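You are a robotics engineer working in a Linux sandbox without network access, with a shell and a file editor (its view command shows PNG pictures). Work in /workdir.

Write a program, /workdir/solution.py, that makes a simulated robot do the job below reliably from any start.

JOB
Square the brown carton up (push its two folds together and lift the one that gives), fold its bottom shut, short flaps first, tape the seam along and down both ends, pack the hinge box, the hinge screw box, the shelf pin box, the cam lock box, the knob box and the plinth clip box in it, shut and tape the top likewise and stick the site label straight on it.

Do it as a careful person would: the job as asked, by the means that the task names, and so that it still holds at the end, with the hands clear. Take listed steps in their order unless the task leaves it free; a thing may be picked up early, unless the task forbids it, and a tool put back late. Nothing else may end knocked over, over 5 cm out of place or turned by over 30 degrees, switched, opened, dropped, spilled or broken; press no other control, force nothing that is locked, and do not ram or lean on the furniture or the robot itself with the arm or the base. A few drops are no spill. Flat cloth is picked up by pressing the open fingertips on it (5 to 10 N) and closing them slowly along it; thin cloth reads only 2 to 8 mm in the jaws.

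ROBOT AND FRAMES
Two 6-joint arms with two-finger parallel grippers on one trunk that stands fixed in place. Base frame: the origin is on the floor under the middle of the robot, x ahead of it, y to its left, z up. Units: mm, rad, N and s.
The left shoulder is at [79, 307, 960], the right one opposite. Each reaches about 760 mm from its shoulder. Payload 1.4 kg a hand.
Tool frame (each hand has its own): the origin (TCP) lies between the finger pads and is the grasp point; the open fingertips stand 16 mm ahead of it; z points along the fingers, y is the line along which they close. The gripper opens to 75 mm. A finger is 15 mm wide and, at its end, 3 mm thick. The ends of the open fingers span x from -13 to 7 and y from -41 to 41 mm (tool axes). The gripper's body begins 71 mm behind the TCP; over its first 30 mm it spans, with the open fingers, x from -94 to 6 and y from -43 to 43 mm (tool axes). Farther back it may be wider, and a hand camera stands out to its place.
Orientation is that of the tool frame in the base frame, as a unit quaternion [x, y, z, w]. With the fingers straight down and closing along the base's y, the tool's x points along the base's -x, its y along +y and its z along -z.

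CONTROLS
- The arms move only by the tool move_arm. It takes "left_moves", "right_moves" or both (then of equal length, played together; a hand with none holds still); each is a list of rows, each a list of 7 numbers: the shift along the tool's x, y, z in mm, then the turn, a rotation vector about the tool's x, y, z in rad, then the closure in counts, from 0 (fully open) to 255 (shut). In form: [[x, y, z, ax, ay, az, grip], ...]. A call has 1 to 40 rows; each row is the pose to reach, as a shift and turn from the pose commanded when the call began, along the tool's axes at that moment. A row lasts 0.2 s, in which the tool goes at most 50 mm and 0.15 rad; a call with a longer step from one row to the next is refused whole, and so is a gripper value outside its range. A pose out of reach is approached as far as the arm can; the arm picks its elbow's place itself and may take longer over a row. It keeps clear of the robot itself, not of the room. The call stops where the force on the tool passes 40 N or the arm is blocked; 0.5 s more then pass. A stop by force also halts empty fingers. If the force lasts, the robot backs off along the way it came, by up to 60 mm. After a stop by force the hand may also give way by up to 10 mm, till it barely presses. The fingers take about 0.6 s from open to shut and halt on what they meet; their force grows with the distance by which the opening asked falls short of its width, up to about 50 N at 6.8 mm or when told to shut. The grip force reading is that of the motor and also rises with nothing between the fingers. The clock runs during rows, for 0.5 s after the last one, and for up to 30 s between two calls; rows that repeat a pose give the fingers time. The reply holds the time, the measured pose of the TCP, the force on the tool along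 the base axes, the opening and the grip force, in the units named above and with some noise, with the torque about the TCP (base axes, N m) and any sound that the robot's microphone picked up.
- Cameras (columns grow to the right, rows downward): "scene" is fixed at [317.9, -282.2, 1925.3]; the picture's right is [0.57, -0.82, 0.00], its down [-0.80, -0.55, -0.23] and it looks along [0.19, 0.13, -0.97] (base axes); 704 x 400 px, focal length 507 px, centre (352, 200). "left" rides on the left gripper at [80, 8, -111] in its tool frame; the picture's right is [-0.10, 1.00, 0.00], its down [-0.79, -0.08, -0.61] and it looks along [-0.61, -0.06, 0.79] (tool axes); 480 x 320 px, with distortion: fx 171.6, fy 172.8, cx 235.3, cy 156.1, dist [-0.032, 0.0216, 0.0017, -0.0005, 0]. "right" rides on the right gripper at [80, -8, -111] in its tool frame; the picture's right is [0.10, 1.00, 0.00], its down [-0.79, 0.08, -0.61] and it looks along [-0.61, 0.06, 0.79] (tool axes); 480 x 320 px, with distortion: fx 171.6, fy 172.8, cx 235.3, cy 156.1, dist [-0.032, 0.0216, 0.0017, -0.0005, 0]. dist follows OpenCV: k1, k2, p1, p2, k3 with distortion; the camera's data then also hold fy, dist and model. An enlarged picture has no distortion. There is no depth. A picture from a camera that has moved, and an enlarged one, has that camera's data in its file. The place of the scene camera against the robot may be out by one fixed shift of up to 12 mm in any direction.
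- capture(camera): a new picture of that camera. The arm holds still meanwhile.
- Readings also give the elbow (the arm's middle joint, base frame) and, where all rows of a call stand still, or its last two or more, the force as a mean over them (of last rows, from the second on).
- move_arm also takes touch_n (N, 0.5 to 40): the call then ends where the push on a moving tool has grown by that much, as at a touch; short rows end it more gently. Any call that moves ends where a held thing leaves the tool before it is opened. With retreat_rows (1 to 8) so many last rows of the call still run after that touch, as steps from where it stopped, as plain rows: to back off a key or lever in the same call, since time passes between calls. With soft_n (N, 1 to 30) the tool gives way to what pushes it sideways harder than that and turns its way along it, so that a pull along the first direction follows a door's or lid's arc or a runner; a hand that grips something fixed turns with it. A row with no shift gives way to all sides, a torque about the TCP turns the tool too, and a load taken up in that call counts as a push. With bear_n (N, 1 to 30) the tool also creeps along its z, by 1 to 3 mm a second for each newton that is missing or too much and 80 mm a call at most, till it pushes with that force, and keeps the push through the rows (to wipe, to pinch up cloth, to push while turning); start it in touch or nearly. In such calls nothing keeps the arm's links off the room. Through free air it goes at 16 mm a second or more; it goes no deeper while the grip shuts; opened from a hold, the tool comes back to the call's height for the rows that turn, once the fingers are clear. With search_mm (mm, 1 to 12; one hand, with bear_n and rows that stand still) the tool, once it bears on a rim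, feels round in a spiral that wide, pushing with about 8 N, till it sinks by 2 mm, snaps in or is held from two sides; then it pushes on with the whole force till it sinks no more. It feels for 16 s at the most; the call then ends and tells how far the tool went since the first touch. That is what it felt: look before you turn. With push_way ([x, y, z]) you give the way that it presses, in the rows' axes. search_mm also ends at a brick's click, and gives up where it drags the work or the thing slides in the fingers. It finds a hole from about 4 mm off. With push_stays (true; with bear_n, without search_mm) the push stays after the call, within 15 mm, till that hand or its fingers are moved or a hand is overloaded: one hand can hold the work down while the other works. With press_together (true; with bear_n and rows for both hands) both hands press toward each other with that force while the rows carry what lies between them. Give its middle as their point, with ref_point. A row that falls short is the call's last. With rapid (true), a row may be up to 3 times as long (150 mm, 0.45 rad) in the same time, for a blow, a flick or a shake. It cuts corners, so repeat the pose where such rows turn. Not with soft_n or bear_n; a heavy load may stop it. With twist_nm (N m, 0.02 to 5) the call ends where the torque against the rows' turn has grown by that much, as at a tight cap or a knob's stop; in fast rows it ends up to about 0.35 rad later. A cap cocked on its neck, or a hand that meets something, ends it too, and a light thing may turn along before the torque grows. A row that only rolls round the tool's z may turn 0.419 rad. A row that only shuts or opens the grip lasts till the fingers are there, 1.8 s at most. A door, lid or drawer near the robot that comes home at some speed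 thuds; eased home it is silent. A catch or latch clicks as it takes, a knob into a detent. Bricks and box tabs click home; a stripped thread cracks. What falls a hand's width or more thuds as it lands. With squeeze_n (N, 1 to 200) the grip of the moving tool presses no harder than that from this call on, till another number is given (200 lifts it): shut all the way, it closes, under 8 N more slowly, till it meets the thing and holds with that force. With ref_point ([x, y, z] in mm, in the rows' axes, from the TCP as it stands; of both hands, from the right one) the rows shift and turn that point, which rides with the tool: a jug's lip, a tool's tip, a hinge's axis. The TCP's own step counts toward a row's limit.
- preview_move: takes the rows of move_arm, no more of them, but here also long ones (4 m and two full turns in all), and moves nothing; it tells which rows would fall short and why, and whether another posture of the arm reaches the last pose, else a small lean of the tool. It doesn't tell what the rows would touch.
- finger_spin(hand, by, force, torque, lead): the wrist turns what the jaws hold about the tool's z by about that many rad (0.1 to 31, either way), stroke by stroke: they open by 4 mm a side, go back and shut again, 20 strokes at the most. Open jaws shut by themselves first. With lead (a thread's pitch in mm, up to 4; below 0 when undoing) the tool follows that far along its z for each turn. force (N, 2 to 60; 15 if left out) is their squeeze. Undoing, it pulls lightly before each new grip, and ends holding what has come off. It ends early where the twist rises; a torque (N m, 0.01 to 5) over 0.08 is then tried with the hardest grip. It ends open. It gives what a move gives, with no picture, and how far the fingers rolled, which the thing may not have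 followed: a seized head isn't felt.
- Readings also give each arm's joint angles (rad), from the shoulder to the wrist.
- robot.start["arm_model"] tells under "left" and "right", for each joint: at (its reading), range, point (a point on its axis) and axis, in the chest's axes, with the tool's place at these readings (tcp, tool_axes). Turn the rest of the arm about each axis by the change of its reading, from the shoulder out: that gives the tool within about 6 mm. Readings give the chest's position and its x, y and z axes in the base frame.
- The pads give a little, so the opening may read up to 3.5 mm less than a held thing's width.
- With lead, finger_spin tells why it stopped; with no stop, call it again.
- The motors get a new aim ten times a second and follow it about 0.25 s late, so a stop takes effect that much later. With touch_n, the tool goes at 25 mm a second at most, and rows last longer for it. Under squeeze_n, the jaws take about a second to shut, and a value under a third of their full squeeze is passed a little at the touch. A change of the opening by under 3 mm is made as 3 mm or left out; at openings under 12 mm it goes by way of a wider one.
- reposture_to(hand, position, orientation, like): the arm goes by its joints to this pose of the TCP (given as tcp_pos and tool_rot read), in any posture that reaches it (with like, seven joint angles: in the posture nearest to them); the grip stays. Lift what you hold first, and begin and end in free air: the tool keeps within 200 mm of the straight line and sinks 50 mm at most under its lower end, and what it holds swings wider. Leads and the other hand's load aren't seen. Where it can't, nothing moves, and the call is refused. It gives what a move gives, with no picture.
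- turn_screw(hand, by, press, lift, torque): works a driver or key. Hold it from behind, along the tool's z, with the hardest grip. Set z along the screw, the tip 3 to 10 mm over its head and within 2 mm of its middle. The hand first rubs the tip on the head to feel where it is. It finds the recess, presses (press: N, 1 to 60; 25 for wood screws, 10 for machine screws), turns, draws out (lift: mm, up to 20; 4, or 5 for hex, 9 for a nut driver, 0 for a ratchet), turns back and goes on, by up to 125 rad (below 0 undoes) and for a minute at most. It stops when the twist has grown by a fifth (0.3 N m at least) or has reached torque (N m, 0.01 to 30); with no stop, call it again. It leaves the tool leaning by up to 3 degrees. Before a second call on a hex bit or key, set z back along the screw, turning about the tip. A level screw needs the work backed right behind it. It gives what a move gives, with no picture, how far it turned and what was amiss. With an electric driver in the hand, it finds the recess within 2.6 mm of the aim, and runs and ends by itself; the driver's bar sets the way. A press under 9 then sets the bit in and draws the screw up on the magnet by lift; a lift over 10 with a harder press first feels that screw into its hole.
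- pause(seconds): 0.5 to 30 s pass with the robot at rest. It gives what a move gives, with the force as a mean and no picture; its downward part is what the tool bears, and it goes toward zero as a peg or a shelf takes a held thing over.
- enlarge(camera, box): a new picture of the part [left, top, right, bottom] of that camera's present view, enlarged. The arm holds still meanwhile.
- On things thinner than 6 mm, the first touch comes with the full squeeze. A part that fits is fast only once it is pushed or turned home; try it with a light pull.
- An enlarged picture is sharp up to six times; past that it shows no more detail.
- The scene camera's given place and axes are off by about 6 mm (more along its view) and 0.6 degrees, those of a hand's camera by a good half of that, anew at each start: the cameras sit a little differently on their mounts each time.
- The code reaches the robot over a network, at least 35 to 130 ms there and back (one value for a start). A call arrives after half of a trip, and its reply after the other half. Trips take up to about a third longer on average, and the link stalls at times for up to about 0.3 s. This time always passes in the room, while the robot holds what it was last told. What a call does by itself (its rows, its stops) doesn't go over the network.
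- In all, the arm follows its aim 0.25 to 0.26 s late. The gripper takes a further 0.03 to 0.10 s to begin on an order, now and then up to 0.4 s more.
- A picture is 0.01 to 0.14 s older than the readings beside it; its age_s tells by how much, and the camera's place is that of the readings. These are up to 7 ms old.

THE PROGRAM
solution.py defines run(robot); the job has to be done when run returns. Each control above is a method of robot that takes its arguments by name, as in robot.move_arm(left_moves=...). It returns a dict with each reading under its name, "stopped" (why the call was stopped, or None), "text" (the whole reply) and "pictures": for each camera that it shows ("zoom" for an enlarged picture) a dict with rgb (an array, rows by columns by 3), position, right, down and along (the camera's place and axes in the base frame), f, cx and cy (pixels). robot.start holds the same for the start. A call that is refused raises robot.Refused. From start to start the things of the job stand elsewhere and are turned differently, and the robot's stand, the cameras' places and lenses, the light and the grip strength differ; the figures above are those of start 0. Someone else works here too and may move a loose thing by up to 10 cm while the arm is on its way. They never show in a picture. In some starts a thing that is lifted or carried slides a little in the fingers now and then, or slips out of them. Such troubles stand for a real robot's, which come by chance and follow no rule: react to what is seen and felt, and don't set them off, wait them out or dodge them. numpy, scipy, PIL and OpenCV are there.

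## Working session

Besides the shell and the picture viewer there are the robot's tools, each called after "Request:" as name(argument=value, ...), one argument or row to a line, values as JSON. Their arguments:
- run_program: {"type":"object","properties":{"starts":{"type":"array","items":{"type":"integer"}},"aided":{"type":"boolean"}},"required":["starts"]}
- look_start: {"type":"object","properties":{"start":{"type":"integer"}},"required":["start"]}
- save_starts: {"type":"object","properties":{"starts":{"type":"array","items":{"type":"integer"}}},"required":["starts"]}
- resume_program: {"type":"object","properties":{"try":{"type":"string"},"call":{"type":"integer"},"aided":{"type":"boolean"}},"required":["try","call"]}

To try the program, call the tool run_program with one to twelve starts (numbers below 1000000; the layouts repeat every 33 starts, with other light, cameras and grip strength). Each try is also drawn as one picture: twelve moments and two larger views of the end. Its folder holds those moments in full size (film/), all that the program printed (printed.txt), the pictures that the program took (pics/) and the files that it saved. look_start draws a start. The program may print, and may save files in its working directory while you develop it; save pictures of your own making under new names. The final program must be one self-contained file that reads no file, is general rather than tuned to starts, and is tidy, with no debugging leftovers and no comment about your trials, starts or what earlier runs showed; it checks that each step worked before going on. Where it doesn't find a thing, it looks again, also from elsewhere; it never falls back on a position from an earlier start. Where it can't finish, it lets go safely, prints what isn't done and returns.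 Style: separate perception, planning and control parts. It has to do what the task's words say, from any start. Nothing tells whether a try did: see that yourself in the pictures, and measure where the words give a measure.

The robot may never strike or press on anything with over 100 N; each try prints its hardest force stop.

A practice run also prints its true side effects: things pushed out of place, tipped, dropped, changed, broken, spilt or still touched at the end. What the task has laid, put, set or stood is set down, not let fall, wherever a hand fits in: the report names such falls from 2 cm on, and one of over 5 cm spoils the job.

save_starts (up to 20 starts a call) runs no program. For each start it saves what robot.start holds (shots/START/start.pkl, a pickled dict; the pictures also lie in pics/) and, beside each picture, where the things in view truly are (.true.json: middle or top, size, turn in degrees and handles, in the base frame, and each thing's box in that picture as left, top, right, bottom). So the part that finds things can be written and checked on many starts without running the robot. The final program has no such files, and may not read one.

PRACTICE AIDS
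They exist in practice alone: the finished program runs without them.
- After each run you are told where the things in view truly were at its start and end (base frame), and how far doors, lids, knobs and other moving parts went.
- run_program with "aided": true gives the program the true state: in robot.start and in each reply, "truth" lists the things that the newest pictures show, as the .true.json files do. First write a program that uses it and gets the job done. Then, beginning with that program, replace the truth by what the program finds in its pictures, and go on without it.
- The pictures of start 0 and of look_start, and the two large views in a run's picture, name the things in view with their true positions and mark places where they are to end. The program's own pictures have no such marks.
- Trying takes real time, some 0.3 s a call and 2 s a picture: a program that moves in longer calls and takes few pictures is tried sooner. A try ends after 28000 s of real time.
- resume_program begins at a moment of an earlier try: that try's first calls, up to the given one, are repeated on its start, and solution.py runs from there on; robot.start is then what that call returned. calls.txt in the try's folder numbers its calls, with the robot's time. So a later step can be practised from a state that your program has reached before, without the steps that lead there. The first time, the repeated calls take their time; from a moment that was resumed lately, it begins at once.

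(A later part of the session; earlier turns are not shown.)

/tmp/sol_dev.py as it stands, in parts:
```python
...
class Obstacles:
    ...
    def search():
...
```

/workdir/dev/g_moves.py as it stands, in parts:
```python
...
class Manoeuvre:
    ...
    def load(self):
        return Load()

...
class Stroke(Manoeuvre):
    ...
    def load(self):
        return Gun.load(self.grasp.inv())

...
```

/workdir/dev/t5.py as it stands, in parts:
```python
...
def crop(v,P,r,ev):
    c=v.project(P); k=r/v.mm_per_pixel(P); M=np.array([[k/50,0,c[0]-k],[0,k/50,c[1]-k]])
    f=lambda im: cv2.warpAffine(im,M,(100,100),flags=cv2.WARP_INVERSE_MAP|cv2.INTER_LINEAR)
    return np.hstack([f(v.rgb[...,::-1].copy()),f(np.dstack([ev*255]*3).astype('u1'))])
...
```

Request:
resume_program(
  try="116_start104",
  call=162,
)

```text
start 104: the program ran to its end; ended at 287 s after 3 calls; force stops 0; side effects: site carton back bottom is still touched; picture: runs/120_start104/film.png
truly, at the start (base frame, mm): brown carton middle [491.0, -179.0, 742.0], turned -87.0 degrees; hinge box middle [349.0, 276.0, 758.0], turned 18.0 degrees; brown carton inside top [446.0, -181.0, 828.0], turned -87.0 degrees; hinge screw box middle [313.0, 66.0, 756.0], turned 134.0 degrees; shelf pin box middle [443.0, 217.0, 754.0], turned -127.0 degrees; cam lock box middle [551.0, 259.0, 757.0], turned -156.0 degrees; knob box middle [423.0, 130.0, 759.0], turned -94.0 degrees; plinth clip box middle [450.0, 45.0, 757.0], turned 151.0 degrees; site label middle [556.0, 46.0, 815.0], turned -104.0 degrees; brown carton left bottom flap middle [399.0, -149.0, 749.0], turned to 0.0 degrees (shut 90.0, open 0.0); brown carton front bottom flap middle [397.0, -184.0, 742.0],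 turned to 0.0 degrees (shut 90.0, open 0.0); brown carton left wall middle [489.0, -144.0, 749.0], turned to 2.0 degrees (shut 90.0, open 0.0); brown carton back bottom flap middle [406.0, -354.0, 752.0], turned to 0.0 degrees (shut 90.0, open 0.0); brown carton left top flap middle [579.0, -139.0, 749.0], turned to 0.0 degrees (shut 90.0, open 0.0); brown carton back wall middle [500.0, -349.0, 752.0], turned to 178.0 degrees (shut 90.0, open 0.0); brown carton front top flap middle [585.0, -174.0, 742.0], turned to 0.0 degrees (shut 90.0, open 0.0)
truly, at the end (base frame, mm): brown carton middle [408.0, -343.0, 875.0], turned -57.0 degrees; hinge box middle [349.0, 276.0, 758.0], turned 18.0 degrees; brown carton inside top [478.0, -298.0, 925.0], turned -57.0 degrees; hinge screw box middle [313.0, 66.0, 756.0], turned 134.0 degrees; shelf pin box middle [443.0, 217.0, 754.0], turned -127.0 degrees; cam lock box middle [551.0, 259.0, 757.0], turned -156.0 degrees; knob box middle [423.0, 130.0, 759.0], turned -94.0 degrees; plinth clip box middle [450.0, 45.0, 757.0], turned 151.0 degrees; site label middle [556.0, 46.0, 815.0], turned -104.0 degrees; brown carton left bottom flap middle [435.0, -233.0, 928.0], turned to 88.8 degrees (shut 90.0, open 0.0); brown carton left wall middle [415.0, -195.0, 881.0], turned to 89.2 degrees (shut 90.0, open 0.0); brown carton back bottom flap middle [516.0, -276.0, 945.0], turned to 76.0 degrees (shut 90.0, open 0.0); brown carton back wall middle [554.0, -251.0, 887.0], turned to 90.8 degrees (shut 90.0, open 0.0); brown carton front bottom flap middle [402.0, -347.0, 969.0], turned to -1.3 degrees (shut 90.0, open 0.0); brown carton right bottom flap middle [521.0, -365.0, 928.0], turned to 89.1 degrees (shut 90.0,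 open 0.0); brown carton front top flap middle [417.0, -337.0, 782.0], turned to 7.0 degrees (shut 90.0, open 0.0)
truly, parts that move: brown carton left bottom flap turns from 90 (shut) to 0 (open) degrees: 0 at the start, 0 to 88.8 on the way, 88.8 at the end; brown carton front bottom flap turns from 90 (shut) to 0 (open) degrees: 0 at the start, -1.4 to 0 on the way, -1.3 at the end; brown carton left wall turns from 90 (shut) to 0 (open) degrees: 2 at the start, 2 to 89.2 on the way, 89.2 at the end; brown carton back bottom flap turns from 90 (shut) to 0 (open) degrees: 0 at the start, 0 to 76 on the way, 76 at the end; brown carton left top flap turns from 90 (shut) to 0 (open) degrees: 0 at the start, 0 to 0 on the way, 0 at the end; brown carton back wall turns from 90 (shut) to 0 (open) degrees: 178 at the start, 90.8 to 178 on the way, 90.8 at the end; brown carton front top flap turns from 90 (shut) to 0 (open) degrees: 0 at the start, 0 to 7 on the way, 7 at the end; brown carton right bottom flap turns from 90 (shut) to 0 (open) degrees: 88.5 at the start, 88.5 to 89.3 on the way, 89.1 at the end
start [('left_finger_gap', 22.7), ('left_grasp_force', 40.1), ('right_finger_gap', 69.7), ('right_grasp_force', 0.1)]
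35 [('left_finger_gap', 3.1), ('left_grasp_force', 29.7), ('right_finger_gap', 69.7), ('right_grasp_force', 0.1)]
45 [('left_finger_gap', 2.8), ('left_grasp_force', 35.2), ('right_finger_gap', 69.7), ('right_grasp_force', 0.0)]
200 [('left_finger_gap', 2.5), ('left_grasp_force', 60.2), ('right_finger_gap', 69.7), ('right_grasp_force', 0.0)]
```

```bash
cd /workdir; python3 - <<'E'
import glob,json
from PIL import Image, ImageDraw
run='116_start94'
L=[l.split() for l in open(f'/workdir/runs/{run}/calls.txt') if 'enlarge' in l]
pics=sorted(glob.glob(f'/workdir/runs/{run}/pics/*_zoom.png'),key=lambda f:int(f.split('/')[-1].split('_')[0]))
sel=[(l,f) for l,f in zip(L,pics) if 535<=float(l[1])<=700]
print(len(sel))
W,H,C=225,140,8
m=Image.new('RGB',(W*C,H*((len(sel)+C-1)//C)))
for k,(l,f) in enumerate(sel):
    im=Image.open(f).convert('RGB'); im.thumbnail((W,H)); ImageDraw.Draw(im).text((2,2),' '.join(l[:2]),fill='yellow'); m.paste(im,((k%C)*W,(k//C)*H))
m.save('/tmp/m.png')
E
python3 - <<'E'
import re
s=open('/workdir/dev/e_things.py').read()
for p in re.split(r'\n(?=class )',s):
    if re.match(r'class (Thing|Box|DarkBox)\b',p): print(''.join(l for l in p.splitlines(True) if l.strip() and not l.rstrip().endswith('# dev')))
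E
```

```text
53
class Thing:
    """Something on the table. Its place is a level frame on the table, or None while unknown."""
    colours = ()
    spacing, grid, enough, vaguest, height_doubt = 4.0, 3.0, 0.45, 2.0, 0.1
    strays, turns = 140, np.arange(-48, 49, 8) * DEG
    loose, fallen, taken_from, other_states = True, False, None, ()
    def __init__(self, name, solids=()):
        self.name, self.shape, self.place = name, list(solids), None
    @property
    def home(self):
        return self.taken_from or self.place
    def solids(self):
        """Convex solids, as corners in the frame of its place, that make up what is seen of it."""
        return self.shape
    def corners(self):
        return self.place @ np.vstack(self.solids())
    def blocks(self):
        corners = np.vstack(self.solids())
        return [Block(self.place, corners.min(0), corners.max(0))]
    def supposed(self, **changes):
        """A copy of it as it would be after these changes."""
        twin = copy.copy(self)
        vars(twin).update(changes)
        return twin
    def fell(self, place):
        """It has got out of a hand, and lies at about this place."""
        self.loose, self.fallen, self.place = True, True, place
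    def evidence(self, view):
        return view.likeness(*self.colours)
    def fit(self, sights, frame):
        def solids_of(values):
            x, y, yaw, z = values
            return [Pose.flat(x, y, z, yaw) @ solid for solid in self.solids()]
        return fit_shape(sights, solids_of, (*frame.p[:2], frame.yaw, frame.p[2]), (30, 30, 0.5, self.height_doubt),
                         spacing=self.spacing)
    def adopt(self, values, height):
        self.place = Pose.flat(*values[:2], height, values[2])
    def sights(self, views):
        return [(view, self.evidence(view)) for view in views]
    def spot(self, views, centre, half, yaws):
        """Search a wide part of the table and take the best match as its rough place; False if there is none."""
        score, place = search_shape(self.sights(views), self.solids(), centre, half, yaws, 1.5 * self.grid)[0]
        self.place = place if score > 0.0 else None
        return self.place is not None
    def more_seeds(self, seeds):
        """Further places to start a fit from, if those that the search liked best gave no good one."""
        return [self.place]
    def locate(self, views, centre, half, yaws):
        """Search the views round a point of the table; take the best fit, if there is one, and return it."""
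        sights = self.sights(views)
        found = search_shape(sights, self.solids(), centre, half, yaws, self.grid)
        seeds = [frame for score, frame in found if score > 0.05]
        fits = [self.fit(sights, frame) for frame in seeds[:3]]
        if all(fit.agreement < 0.8 for fit in fits):
            fits += [self.fit(sights, frame) for frame in self.more_seeds(seeds)]
        best = max(fits, key=lambda fit: fit.agreement, default=None)
        if best:
            self.adopt(best.values, centre[2])
        return best

class Box(Thing):
    """A small printed box with rounded edges; x lies along its length."""
    KINDS = (("hinge box", "blue", (78, 52, 36)), ("hinge screw box", "red", (70, 46, 32)),
             ("shelf pin box", "yellow", (62, 42, 28)), ("cam lock box", "green", (74, 50, 34)),
             ("knob box", "black", (76, 46, 38)), ("plinth clip box", "orange", (68, 44, 34)))
    WEIGHT = 1.0
    turns, faintest, height_doubt, failures = np.arange(-90, 90, 15) * DEG, 0.45, 2.0, ()
    def __init__(self, name, colour, size):
        super().__init__(name)
        self.colours = (colour,)
        self.length, self.width, self.height = size
    @property
    def other_states(self):
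        """It may have rolled over."""
        return [self.supposed(width=self.height, height=self.width)]
    def solids(self):
        half = vec(self.length, self.width, self.height) / 2 - 0.75
        return [cuboid(-half, half) + EZ * self.height / 2]
    def evidence(self, view):
        """Its colour, with the gaps that its print leaves filled."""
        colour = super().evidence(view)
        filled = np.zeros_like(colour)
        for outline in cv2.findContours((colour > 0.6).astype(np.uint8), cv2.RETR_EXTERNAL, cv2.CHAIN_APPROX_SIMPLE)[0]:
            if self.radius(view, outline) < 70:
                fill_hull(filled, outline[:, 0], 0.8)
        return np.maximum(colour, filled)
    @staticmethod
    def radius(view, outline):
        """How large an outline in a view is at the height of the boxes."""
        middle, radius = cv2.minEnclosingCircle(outline)
        return radius * view.mm_per_pixel(view.at_height(middle, TABLE_HEIGHT + 30))
    def single_out(self, views, centre, half, yaws):
        """Of the patches of its colour, take the one that has its outline; False if none has."""
        unvisited, fits = [(view, np.minimum(evidence, 0.9)) for view, evidence in self.sights(views)], []
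        while len(fits) < 5 and all(fit.agreement < 0.7 for fit in fits):
            _, self.place = search_shape(unvisited, self.solids(), centre, half, yaws, 1.5 * self.grid)[0]
            for view, evidence in unvisited:
                fill_hull(evidence, view.project(self.corners()), 0.3)
            middle = self.corners().mean(0)
            nearest = sorted(views, key=lambda view: (not view.sees(middle), view.mm_per_pixel(middle)))
            fits.append(self.locate(nearest[:5], self.place.p, (25, 25), yaws))
        best = max(fits, key=lambda fit: fit.agreement * (fit.spread[:2].max() < self.vaguest))
        self.adopt(best.values, centre[2])
        return best.agreement > self.enough
    def ends(self):
        """Its place, and the same turned end for end."""
        return self.place, self.place @ Pose.flat(0, 0, 0, math.pi)
    def load(self, place):
        """The box as the load of a hand in whose tool frame it has this place."""
        middle, half = EZ * self.height / 2, vec(self.length, self.width, 0) / 2 - 14
        centres = middle + half * list(itertools.product((-1, 0, 1), (-1, 1), [0]))
        return Load(placed(place, balls_at(centres, self.height / 2 + 3)), self.WEIGHT, place @ middle)
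    def missing_from(self, view):
        """True if its place is open to view and it isn't there."""
        pixels = view.project(plane_grid(self.place.moved(EZ * self.height), (self.length / 2.5, self.width / 2.5), 4))
        seen = sample(view.hidden, pixels, 1.0) < 0.5
        return seen.mean() > 0.3 and sample(self.evidence(view), pixels)[seen].mean() < self.faintest

class DarkBox(Box):
    """The black box. Shadows can be as dark, but their edges are soft."""
    lookalikes, faintest = (), 0.25
    def evidence(self, view):
        """Darkness against the table round it, unclipped so that sharp edges stand out, with its print filled in."""
        red, blue, light = view.tone
        grey = ramp(np.hypot(red, blue), 0.25, 0.12)
        table = np.percentile(np.append(light[(grey > 0.9) & (view.hidden < 0.5)], 0), 70)
        dark = (grey * np.clip(np.clip(table, -0.5, 0) - light, 0, 1.6)).astype(np.float32)
        for corners in self.lookalikes:
            fill_hull(dark, view.project(corners), 0.0)
        filled = np.zeros_like(dark)
        for level in (0.3, 0.6):
            for outline in cv2.findContours((dark > level).astype(np.uint8), cv2.RETR_LIST, cv2.CHAIN_APPROX_SIMPLE)[0]:
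                if cv2.contourArea(outline, oriented=True) > 0 and self.radius(view, outline) < 32:
                    fill_hull(filled, outline[:, 0], 0.9)
        return np.maximum(dark, filled)
    def more_seeds(self, seeds):
        shifts = (0, 0, 0), (0, 15, 0), (0, -15, 0), (17, 0, 0), (-17, 0, 0)
        return [self.place, *(seed.stepped(shift) for seed in seeds for shift in shifts)]
```

View /tmp/m.png

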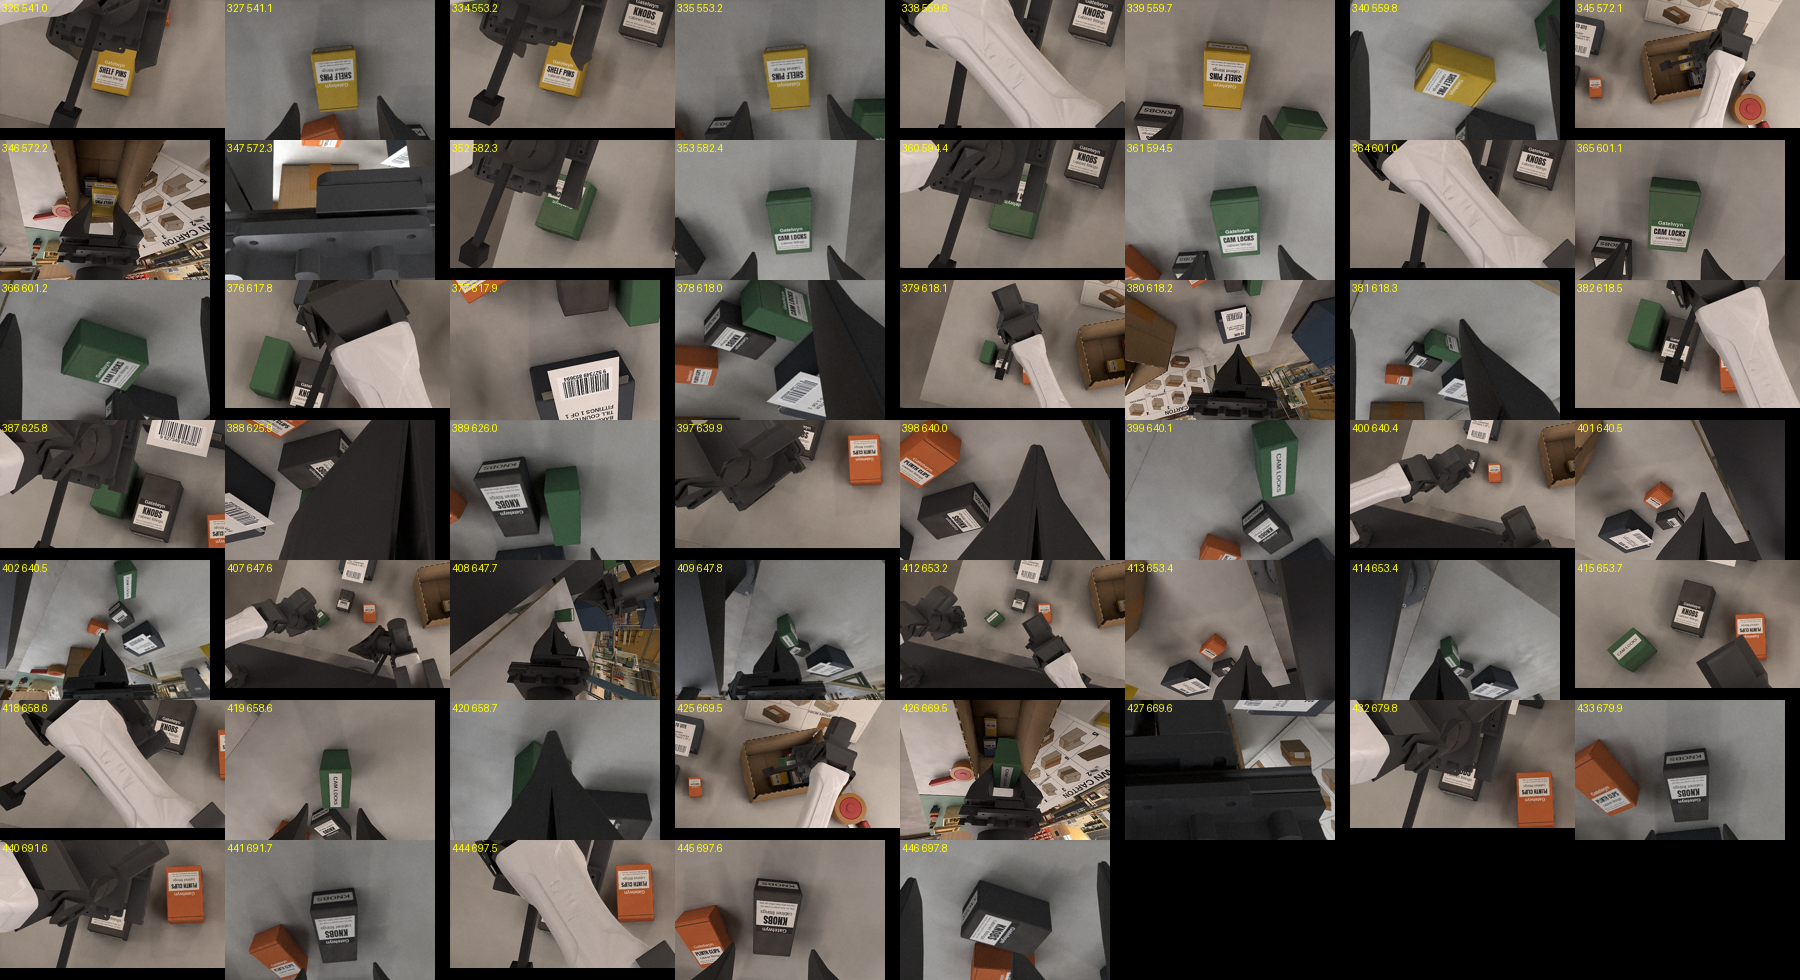

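```bash
cd /workdir; python3 - <<'E'
import glob,json
from PIL import Image, ImageDraw
run='116_start94'
L=[l.split() for l in open(f'/workdir/runs/{run}/calls.txt') if 'enlarge' in l]
pics=sorted(glob.glob(f'/workdir/runs/{run}/pics/*_zoom.png'),key=lambda f:int(f.split('/')[-1].split('_')[0]))
sel=[]
for l,f in zip(L,pics):
    p=json.load(open(f[:-4]+'.json'))['position']
    if float(l[1])>660 and p[2]<1500 and p[1]<-150 and p[0]>380: sel.append((l,f))
sel=sel[:3]
W,H,C=450,300,4
m=Image.new('RGB',(W*C,H))
for k,(l,f) in enumerate(sel):
    im=Image.open(f).convert('RGB'); im.thumbnail((W,H)); ImageDraw.Draw(im).text((2,2),' '.join(l[:2]),fill='yellow'); m.paste(im,((k%C)*W,(k//C)*H))
im=Image.open(sorted(glob.glob(f'/workdir/runs/{run}/film/*'))[-1]).convert('RGB'); print(im.size); im=im.crop((260,90,500,250)).resize((W,H),Image.LANCZOS); m.paste(im,(3*W,0))
m.save('/tmp/m.png')
E
sed -n 482,556p dev/g_moves.py | grep -v '^$' | sed -n '1,14p;45,70p'; grep -v '# dev$' dev/n_lookout.py | grep -v '^$' | python3 -c "
import sys,re
s=sys.stdin.read()
for p in re.split(r'\n(?=    def )',s):
    if re.match(r'    def (find|long_flap_stands|look_from_elsewhere|look_for|search|locate|fits|_)',p): print(p)
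print(re.findall(r'def (\w+)',s))"
```

```text
(640, 400)
class Grasp(Manoeuvre):
    """Takes a thing from its place, which is the frame, or sets it down there."""
    rise, squeeze = 70.0, 200.0
    def grasp(self):
        """The tool's pose in the frame of the thing's place."""
        raise NotImplementedError
    def at(self, up, opening):
        return Step((self.frame @ self.grasp()).moved(EZ * up), opening)
    def outline(self):
        return [self.at(up, self.opening) for up in (self.rise, 0)]
class GunCarry(Grasp):
    """By the handle from behind, to lay the gun down at a goal; if need be twisted, so that the gun turns to fit."""
    choices = dict(pitch=(75, 65, 55, 48, 42), twist=(0, -8, -16, -24, -32, -40, -52, 25, 50))
    rise, goal = 55.0, None
class LeaningGrasp(BoxGrasp):
    """The same with the hand leaning aside, where there is no room for more."""
    choices, trust = dict(BoxGrasp.choices, lean=(15, -15)), 0.2
    def __init__(self, rig, world):
        self.rig, self.world, self.drift, self.whites = rig, world, Pose(), {}
        self.wide = {camera: View(picture, camera) for camera, picture in rig.robot.start["pictures"].items()}
        self.seats = {side: hand.read.inv() @ self.wide[side].told for side, hand in rig.hands.items()}
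    def find(self, thing):
        """Locate a thing anew: where it was, then farther round, then with the hands looking from elsewhere.
        If it may also be in other states, the one that matches best is taken. A surprise needs a better match.
        """
        for stage, needed in enumerate(np.maximum(((0.6, 0.72), (0, 0.72), (0, 0.6), (0, 0)), thing.enough)):
            states = [state.supposed() for state in (thing, *thing.other_states)]
            corners = np.vstack([state.corners() for state in states])
            if stage > 1:
                self.look_from_elsewhere(corners.mean(0), 110 + 90 * stage)
            reach, turns = (thing.strays, thing.turns) if stage else (25, vec(0, -6, 6) * DEG)
            views = self.views_of(thing, corners, reach + 5)
            fits = {state: fit for state in states
                    if views and (fit := state.locate(views, state.place.p, (reach, reach), state.place.yaw + turns))}
            best = max(fits, key=lambda state: fits[state].agreement + 0.03 * (state is states[0]), default=None)
            surprise = best is not states[0] or thing.place.gap(best.place)[0] > 30
            if best and fits[best].agreement > needed[int(surprise)] and fits[best].spread[:2].max() < thing.vaguest:
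                vars(thing).update(vars(best), other_states=())
                return
        raise Trouble(f"the {thing.name} is not to be seen")
    def look_from_elsewhere(self, point, distance):
        """Let the idle hands watch a point; those that can't get out of the other cameras' way."""
        idle = [hand for hand in self.rig.hands.values() if not hand.busy]
        self.clear_away([hand for hand in idle if not self.watch(hand, point, distance=distance)])
    def long_flap_stands(self):
        carton = self.world.carton
        views = self.views_of(carton, np.vstack([carton.corners(), carton.top() @ (EZ * 55)]), 10)
        return any(carton.looks_sprung(flap, views) > 0.55 for flap in (Carton.NEAR, Carton.FAR))
    def searches(self):
        """For each thing, the middle and half size of the part of the table to search, and its yaws."""
        world, z = self.world, self.world.height
        searches = {box: (vec(480, 140, z), (290, 300), self.ANY_YAW) for box in world.boxes}
        searches[world.carton] = (vec(460, -280, z), (200, 220), self.SLIGHT_YAW)
        searches[world.gun] = (vec(500, -610, z), (220, 200), self.SLIGHT_YAW)
        searches[world.label] = (vec(620, 60, z), (180, 220), self.SLIGHT_YAW)
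        searches[world.card] = (vec(700, -220, z), (250, 250), self.SLIGHT_YAW / 2)
        return searches
['__init__', 'whole', 'view', 'region', 'step_aside', 'clear_away', 'shows', 'views_of', 'screened', 'find', 'look_from_elsewhere', 'glimpse', 'long_flap_stands', 'gun_in_hand', 'watch', 'give_way', 'boxes_moved', 'searches', 'survey', 'tour', 'make_out']
```

View /tmp/m.png

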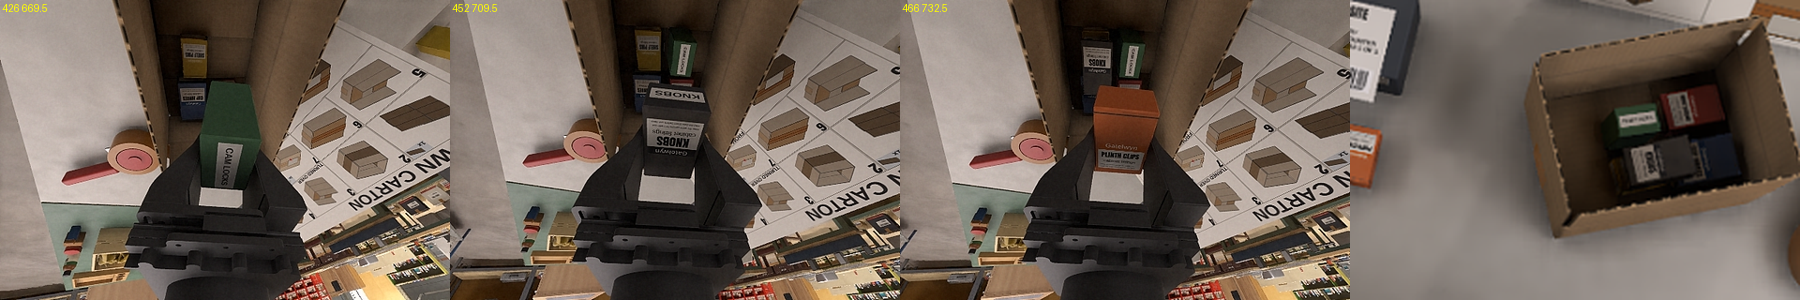

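```bash
cd /workdir/dev; sed -n 537,569p g_moves.py | grep -v '^$'; grep -n "contents\|\.slot(\|fetching(" *.py | cut -c1-170; grep -n "def glimpse" -A14 n_lookout.py; grep -n "def looks_sprung" -A22 e_things.py; sed -n 290,358p p_skills.py | grep -n "# dev"
```

```text
class BoxGrasp(Grasp):
    """By the upper part of a box's long sides; if need be twisted, so that the box turns to fit."""
    choices = dict(pitch=(84, 72, 96, 60, 108, 48, 39), spare=(20, 12), twist=(0, 20, -20))
    squeeze, lean, trust = 16.0, 0, 0.45
    @property
    def opening(self):
        return min(OPEN, self.box.width + self.spare + 0.6 * abs(self.twist) + 0.3 * abs(self.lean))
    def grasp(self):
        point = ((self.pitch - 90) / 3.5, 0, max(self.box.height - 9, 24 + 0.3 * abs(self.lean)))
        return facing(point, self.twist, self.pitch, 0, self.lean)
class LeaningGrasp(BoxGrasp):
    """The same with the hand leaning aside, where there is no room for more."""
    choices, trust = dict(BoxGrasp.choices, lean=(15, -15)), 0.2
class Sweep(Manoeuvre):
    """The fingertips pass over the origin of the frame just above boxes that lie flat, and topple one that doesn't."""
    choices = dict(pitch=(80, 65, 50, 95))
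    def at(self, along, up):
        return self.step(facing((along * cos(self.course), along * sin(self.course), up), 0, self.pitch, part=TIP), 24)
    def outline(self):
        return [self.at(*row) for row in ((-65, 110), (-65, 47), (0, 47), (50, 47), (50, 110))]
e_things.py:196:    contents = ()
h_planner.py:239:    def fetching(self, box, pitch, kind=BoxGrasp):
h_planner.py:301:        pitch, plans = 55 if len(self.world.carton.contents) < 2 else 84, []
h_planner.py:303:            plans.append(self.fetching(box, pitch))
h_planner.py:308:                plans += [[self.nudging(box)], self.fetching(box, pitch, LeaningGrasp)]
h_planner.py:316:        contents = self.world.carton.contents
h_planner.py:317:        row, side = contents[len(contents) % 2::2], 1 if len(contents) % 2 else -1
h_planner.py:326:        return self.suit(Stow(carton.place, slot=self.slot(grasp.box), grasp=grasp.grasp()), carton)
p_skills.py:532:            self.carton.contents += (box,)
p_skills.py:584:        self.carton.contents += (box,)
p_skills.py:586:        view = self.eyes.view("right"); cv2.imwrite(f'peek_{self.rig.robot.n:04d}.jpg', overlay(view, self.carton.contents)); t = self.rig.robot.truth.get
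q2.py:10:        if len(pl)==1: st=P.stowing(m); t+=f'D{e:.1f}'+f'/{st.ease:.1f}'*bool(st.ease<.5); b.loose=False; w.carton.contents+=(b,)
q5.py:2:n,job=loads(open('../runs/065_start7/cp_pack.pkl','rb').read()); w=job.world; P=job.planner; c=w.carton; boxes=c.contents; arm=P.arms['right']
q5.py:5:    c.contents=boxes[:k]; g=BoxGrasp(Pose(),box=b,pitch=55 if k<2 else 84,lean=0,twist=0); s=P.stowing(g)
108:    def glimpse(self, thing):
109-        """Take as the rough place of a thing whose outline can't be made out that of its colour."""
110-        rough = thing.supposed()
111-        if not rough.spot(self.views_of(thing, thing.corners(), 145), thing.place.p, (140, 140), self.ANY_YAW):
112-            raise Trouble(f"the {thing.name} is not to be seen")
113-        thing.place = rough.place
114-
115-    def long_flap_stands(self):
116-        carton = self.world.carton
117-        views = self.views_of(carton, np.vstack([carton.corners(), carton.top() @ (EZ * 55)]), 10)
118-        log('   sprung', *(carton.looks_sprung(flap, views) for flap in (Carton.NEAR, Carton.FAR)))  # dev
119-        return any(carton.looks_sprung(flap, views) > 0.55 for flap in (Carton.NEAR, Carton.FAR))
120-
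121-    def gun_in_hand(self, place):
122-        """The gun's place in the right hand's tool frame as that hand's camera sees it, searched from this one."""
277:    def looks_sprung(self, flap, views):
278-        """From 0 to 1: how brown it is beyond the shut carton's outline, where this flap would show if it stood up."""
279-        frame, low, high = list(self.supposed(flaps=np.full(4, 52 * DEG)).panels())[3 * flap + 1]
280-        shown = [np.zeros(150)]
281-        for view in views:
282-            beyond = np.zeros_like(view.hidden)
283-            fill_hull(beyond, view.project(self.place @ frame @ cuboid(low, high)))
284-            fill_hull(beyond, view.project(self.supposed(flaps=np.full(4, 78 * DEG)).corners()), 0.0)
285-            shown.append(self.evidence(view)[beyond > view.hidden])
286-        return np.concatenate(shown).mean()
287-
288-    def balls(self):
289-        """Small balls all over its board, in the base frame."""
290-        shares = np.array(list(itertools.product(np.linspace(0, 1, 7), [0.5], (0, 0.5, 1))))
291-        grids = [self.place @ frame @ (low * (1 - shares) + high * shares) for frame, low, high in self.panels()]
292-        return balls_at(np.vstack(grids), 3.0)
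293-
294-    def fit(self, sights, frame):
295-        def solids_of(values):
296-            place = Pose.flat(*values[:2], frame.p[2], values[2])
297-            return [place @ solid for solid in self.supposed(spread=values[3], flaps=values[4:]).solids()]
298-        return fit_shape(sights, solids_of, (*frame.p[:2], frame.yaw, self.spread, *self.flaps),
299-                         (30, 30, 0.3, *self.doubt), (20, 12, 6, 3), self.spacing)
6:        log('plan', dm(straddle))  # dev
11:        st('right flap'); peek()  # dev
13:        st('braced'); peek()  # dev
18:        st('left flap'); peek()  # dev
22:            st('squeezed', ['right']); peek()  # dev
31:        st('straddle', ['right']); peek()  # dev
33:        st('squeezed', ['right']); peek()  # dev
49:            st('far 45'); peek()  # dev
65:        st('80', ['left']); peek()  # dev
```

```bash
cd /workdir; grep -A4 -E "^\[[0-9]+\] 80 " runs/113_start72/log.txt | head -5 | cut -c1-250; python3 - <<'E'
import re,glob,numpy as np
out={'left flap':[], 'straddle':[], '80':[]}
for f in sorted(glob.glob('runs/1[01][0-9]_start*/log.txt')+glob.glob('runs/09[0-9]_start*/log.txt')):
    L=open(f).read().split('\n')
    for i,l in enumerate(L):
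        m=re.match(r'\[\d+\] (left flap|straddle|80) ',l)
        if m:
            n=[x for x in L[i+1:i+12] if 'flaps' in x]
            if n: out[m[1]].append((f[5:16],n[0]))
for k,v in out.items(): print(k,len(v),v[0][1][:200] if v else '')
E
```

```text
[150] 80 | l tip 441,-213,934 lag 19,-29,120 push 0,0,-9 g3.0
    truth: carton 367,-326,876 yaw -69.0 tilt 90, bbf 79, bw 92, lbf 89, lw 88, rbf 92
[156]  saw carton by srl [0.32, 0.74] at 451,-297/21 moved 2,-2/-0.1 spread 88 flaps 81,81,0,37
    truth: carton 367,-327,876 yaw -69.0 tilt 90, bbf 41, bw 92, lbf 84, lw 88
== checkpoint 08 call 157 t261 -> seal
left flap 81 [136]  saw carton by srl [0.32, 0.86] at 461,-294/21 moved 5,-9/-2.3 spread 87 flaps 67,82,2,-2
straddle 81 [152]  saw carton by srl [0.33, 0.88] at 455,-286/21 moved -6,9/-0.9 spread 88 flaps 74,82,-2,-2
80 81 [170]  saw carton by srl [0.28, 0.81] at 456,-287/21 moved 1,-2/-0.0 spread 89 flaps 79,84,-2,40
```

```bash
cd /workdir; python3 - <<'E'
import re,glob,numpy as np
out={'left flap':[], 'straddle':[], '80':[]}
for f in sorted(glob.glob('runs/1[01][0-9]_start*/log.txt')+glob.glob('runs/09[0-9]_start*/log.txt')):
    L=open(f).read().split('\n')
    for i,l in enumerate(L):
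        m=re.match(r'\[\d+\] (left flap|straddle|80) ',l)
        if m:
            n=[x for x in L[i+1:i+12] if 'flaps' in x]
            if n:
                a=re.search(r', ([\d.]+)\] at .* moved (-?\d+),(-?\d+)/(\S+) .*flaps (\S+)',n[0])
                out[m[1]].append([float(a[1]),np.hypot(float(a[2]),float(a[3])),float(a[4]),*map(float,a[5].split(','))])
np.set_printoptions(suppress=True,precision=2)
for k,v in out.items(): print(k); print(np.percentile(v,[0,5,50,95,100],axis=0))
E
grep -h "sprung" runs/1[01][0-9]_start*/log.txt | awk '{print $2,$3}' | sort -k2 | tail -5; grep -n "def locate" -A16 dev/e_things.py | sed -n 18,60p | head -5
```

```text
left flap
[[  0.7    1.    -6.4   53.    34.    -3.    -3.  ]
 [  0.74   1.    -4.1   63.    58.    -2.    -3.  ]
 [  0.8    7.81  -0.9   67.    68.     1.    -1.  ]
 [  0.88  14.04   0.2   69.   100.     3.     1.  ]
 [  0.97  15.52   0.7   72.   108.     5.     2.  ]]
straddle
[[  0.66   0.    -2.5   48.    30.    -5.    -2.  ]
 [  0.72   0.    -1.8   74.    57.    -3.    -2.  ]
 [  0.83   5.     0.    81.    72.    -2.     0.  ]
 [  0.9   11.4    0.3   87.   101.     1.     1.  ]
 [  0.93  13.42   0.7   94.   107.     1.     2.  ]]
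80
[[ 0.63  0.   -1.   53.   76.   -3.   35.  ]
 [ 0.68  1.   -0.8  77.   77.   -2.   36.  ]
 [ 0.78  2.24 -0.1  80.   84.    0.   39.  ]
 [ 0.87  4.47  1.   88.   88.    4.   45.  ]
 [ 0.9   5.39  2.2  93.   90.    6.   46.  ]]
0.01 0.29
0.02 0.29
0.02 0.29
0.04 0.33
0.00 0.35
```

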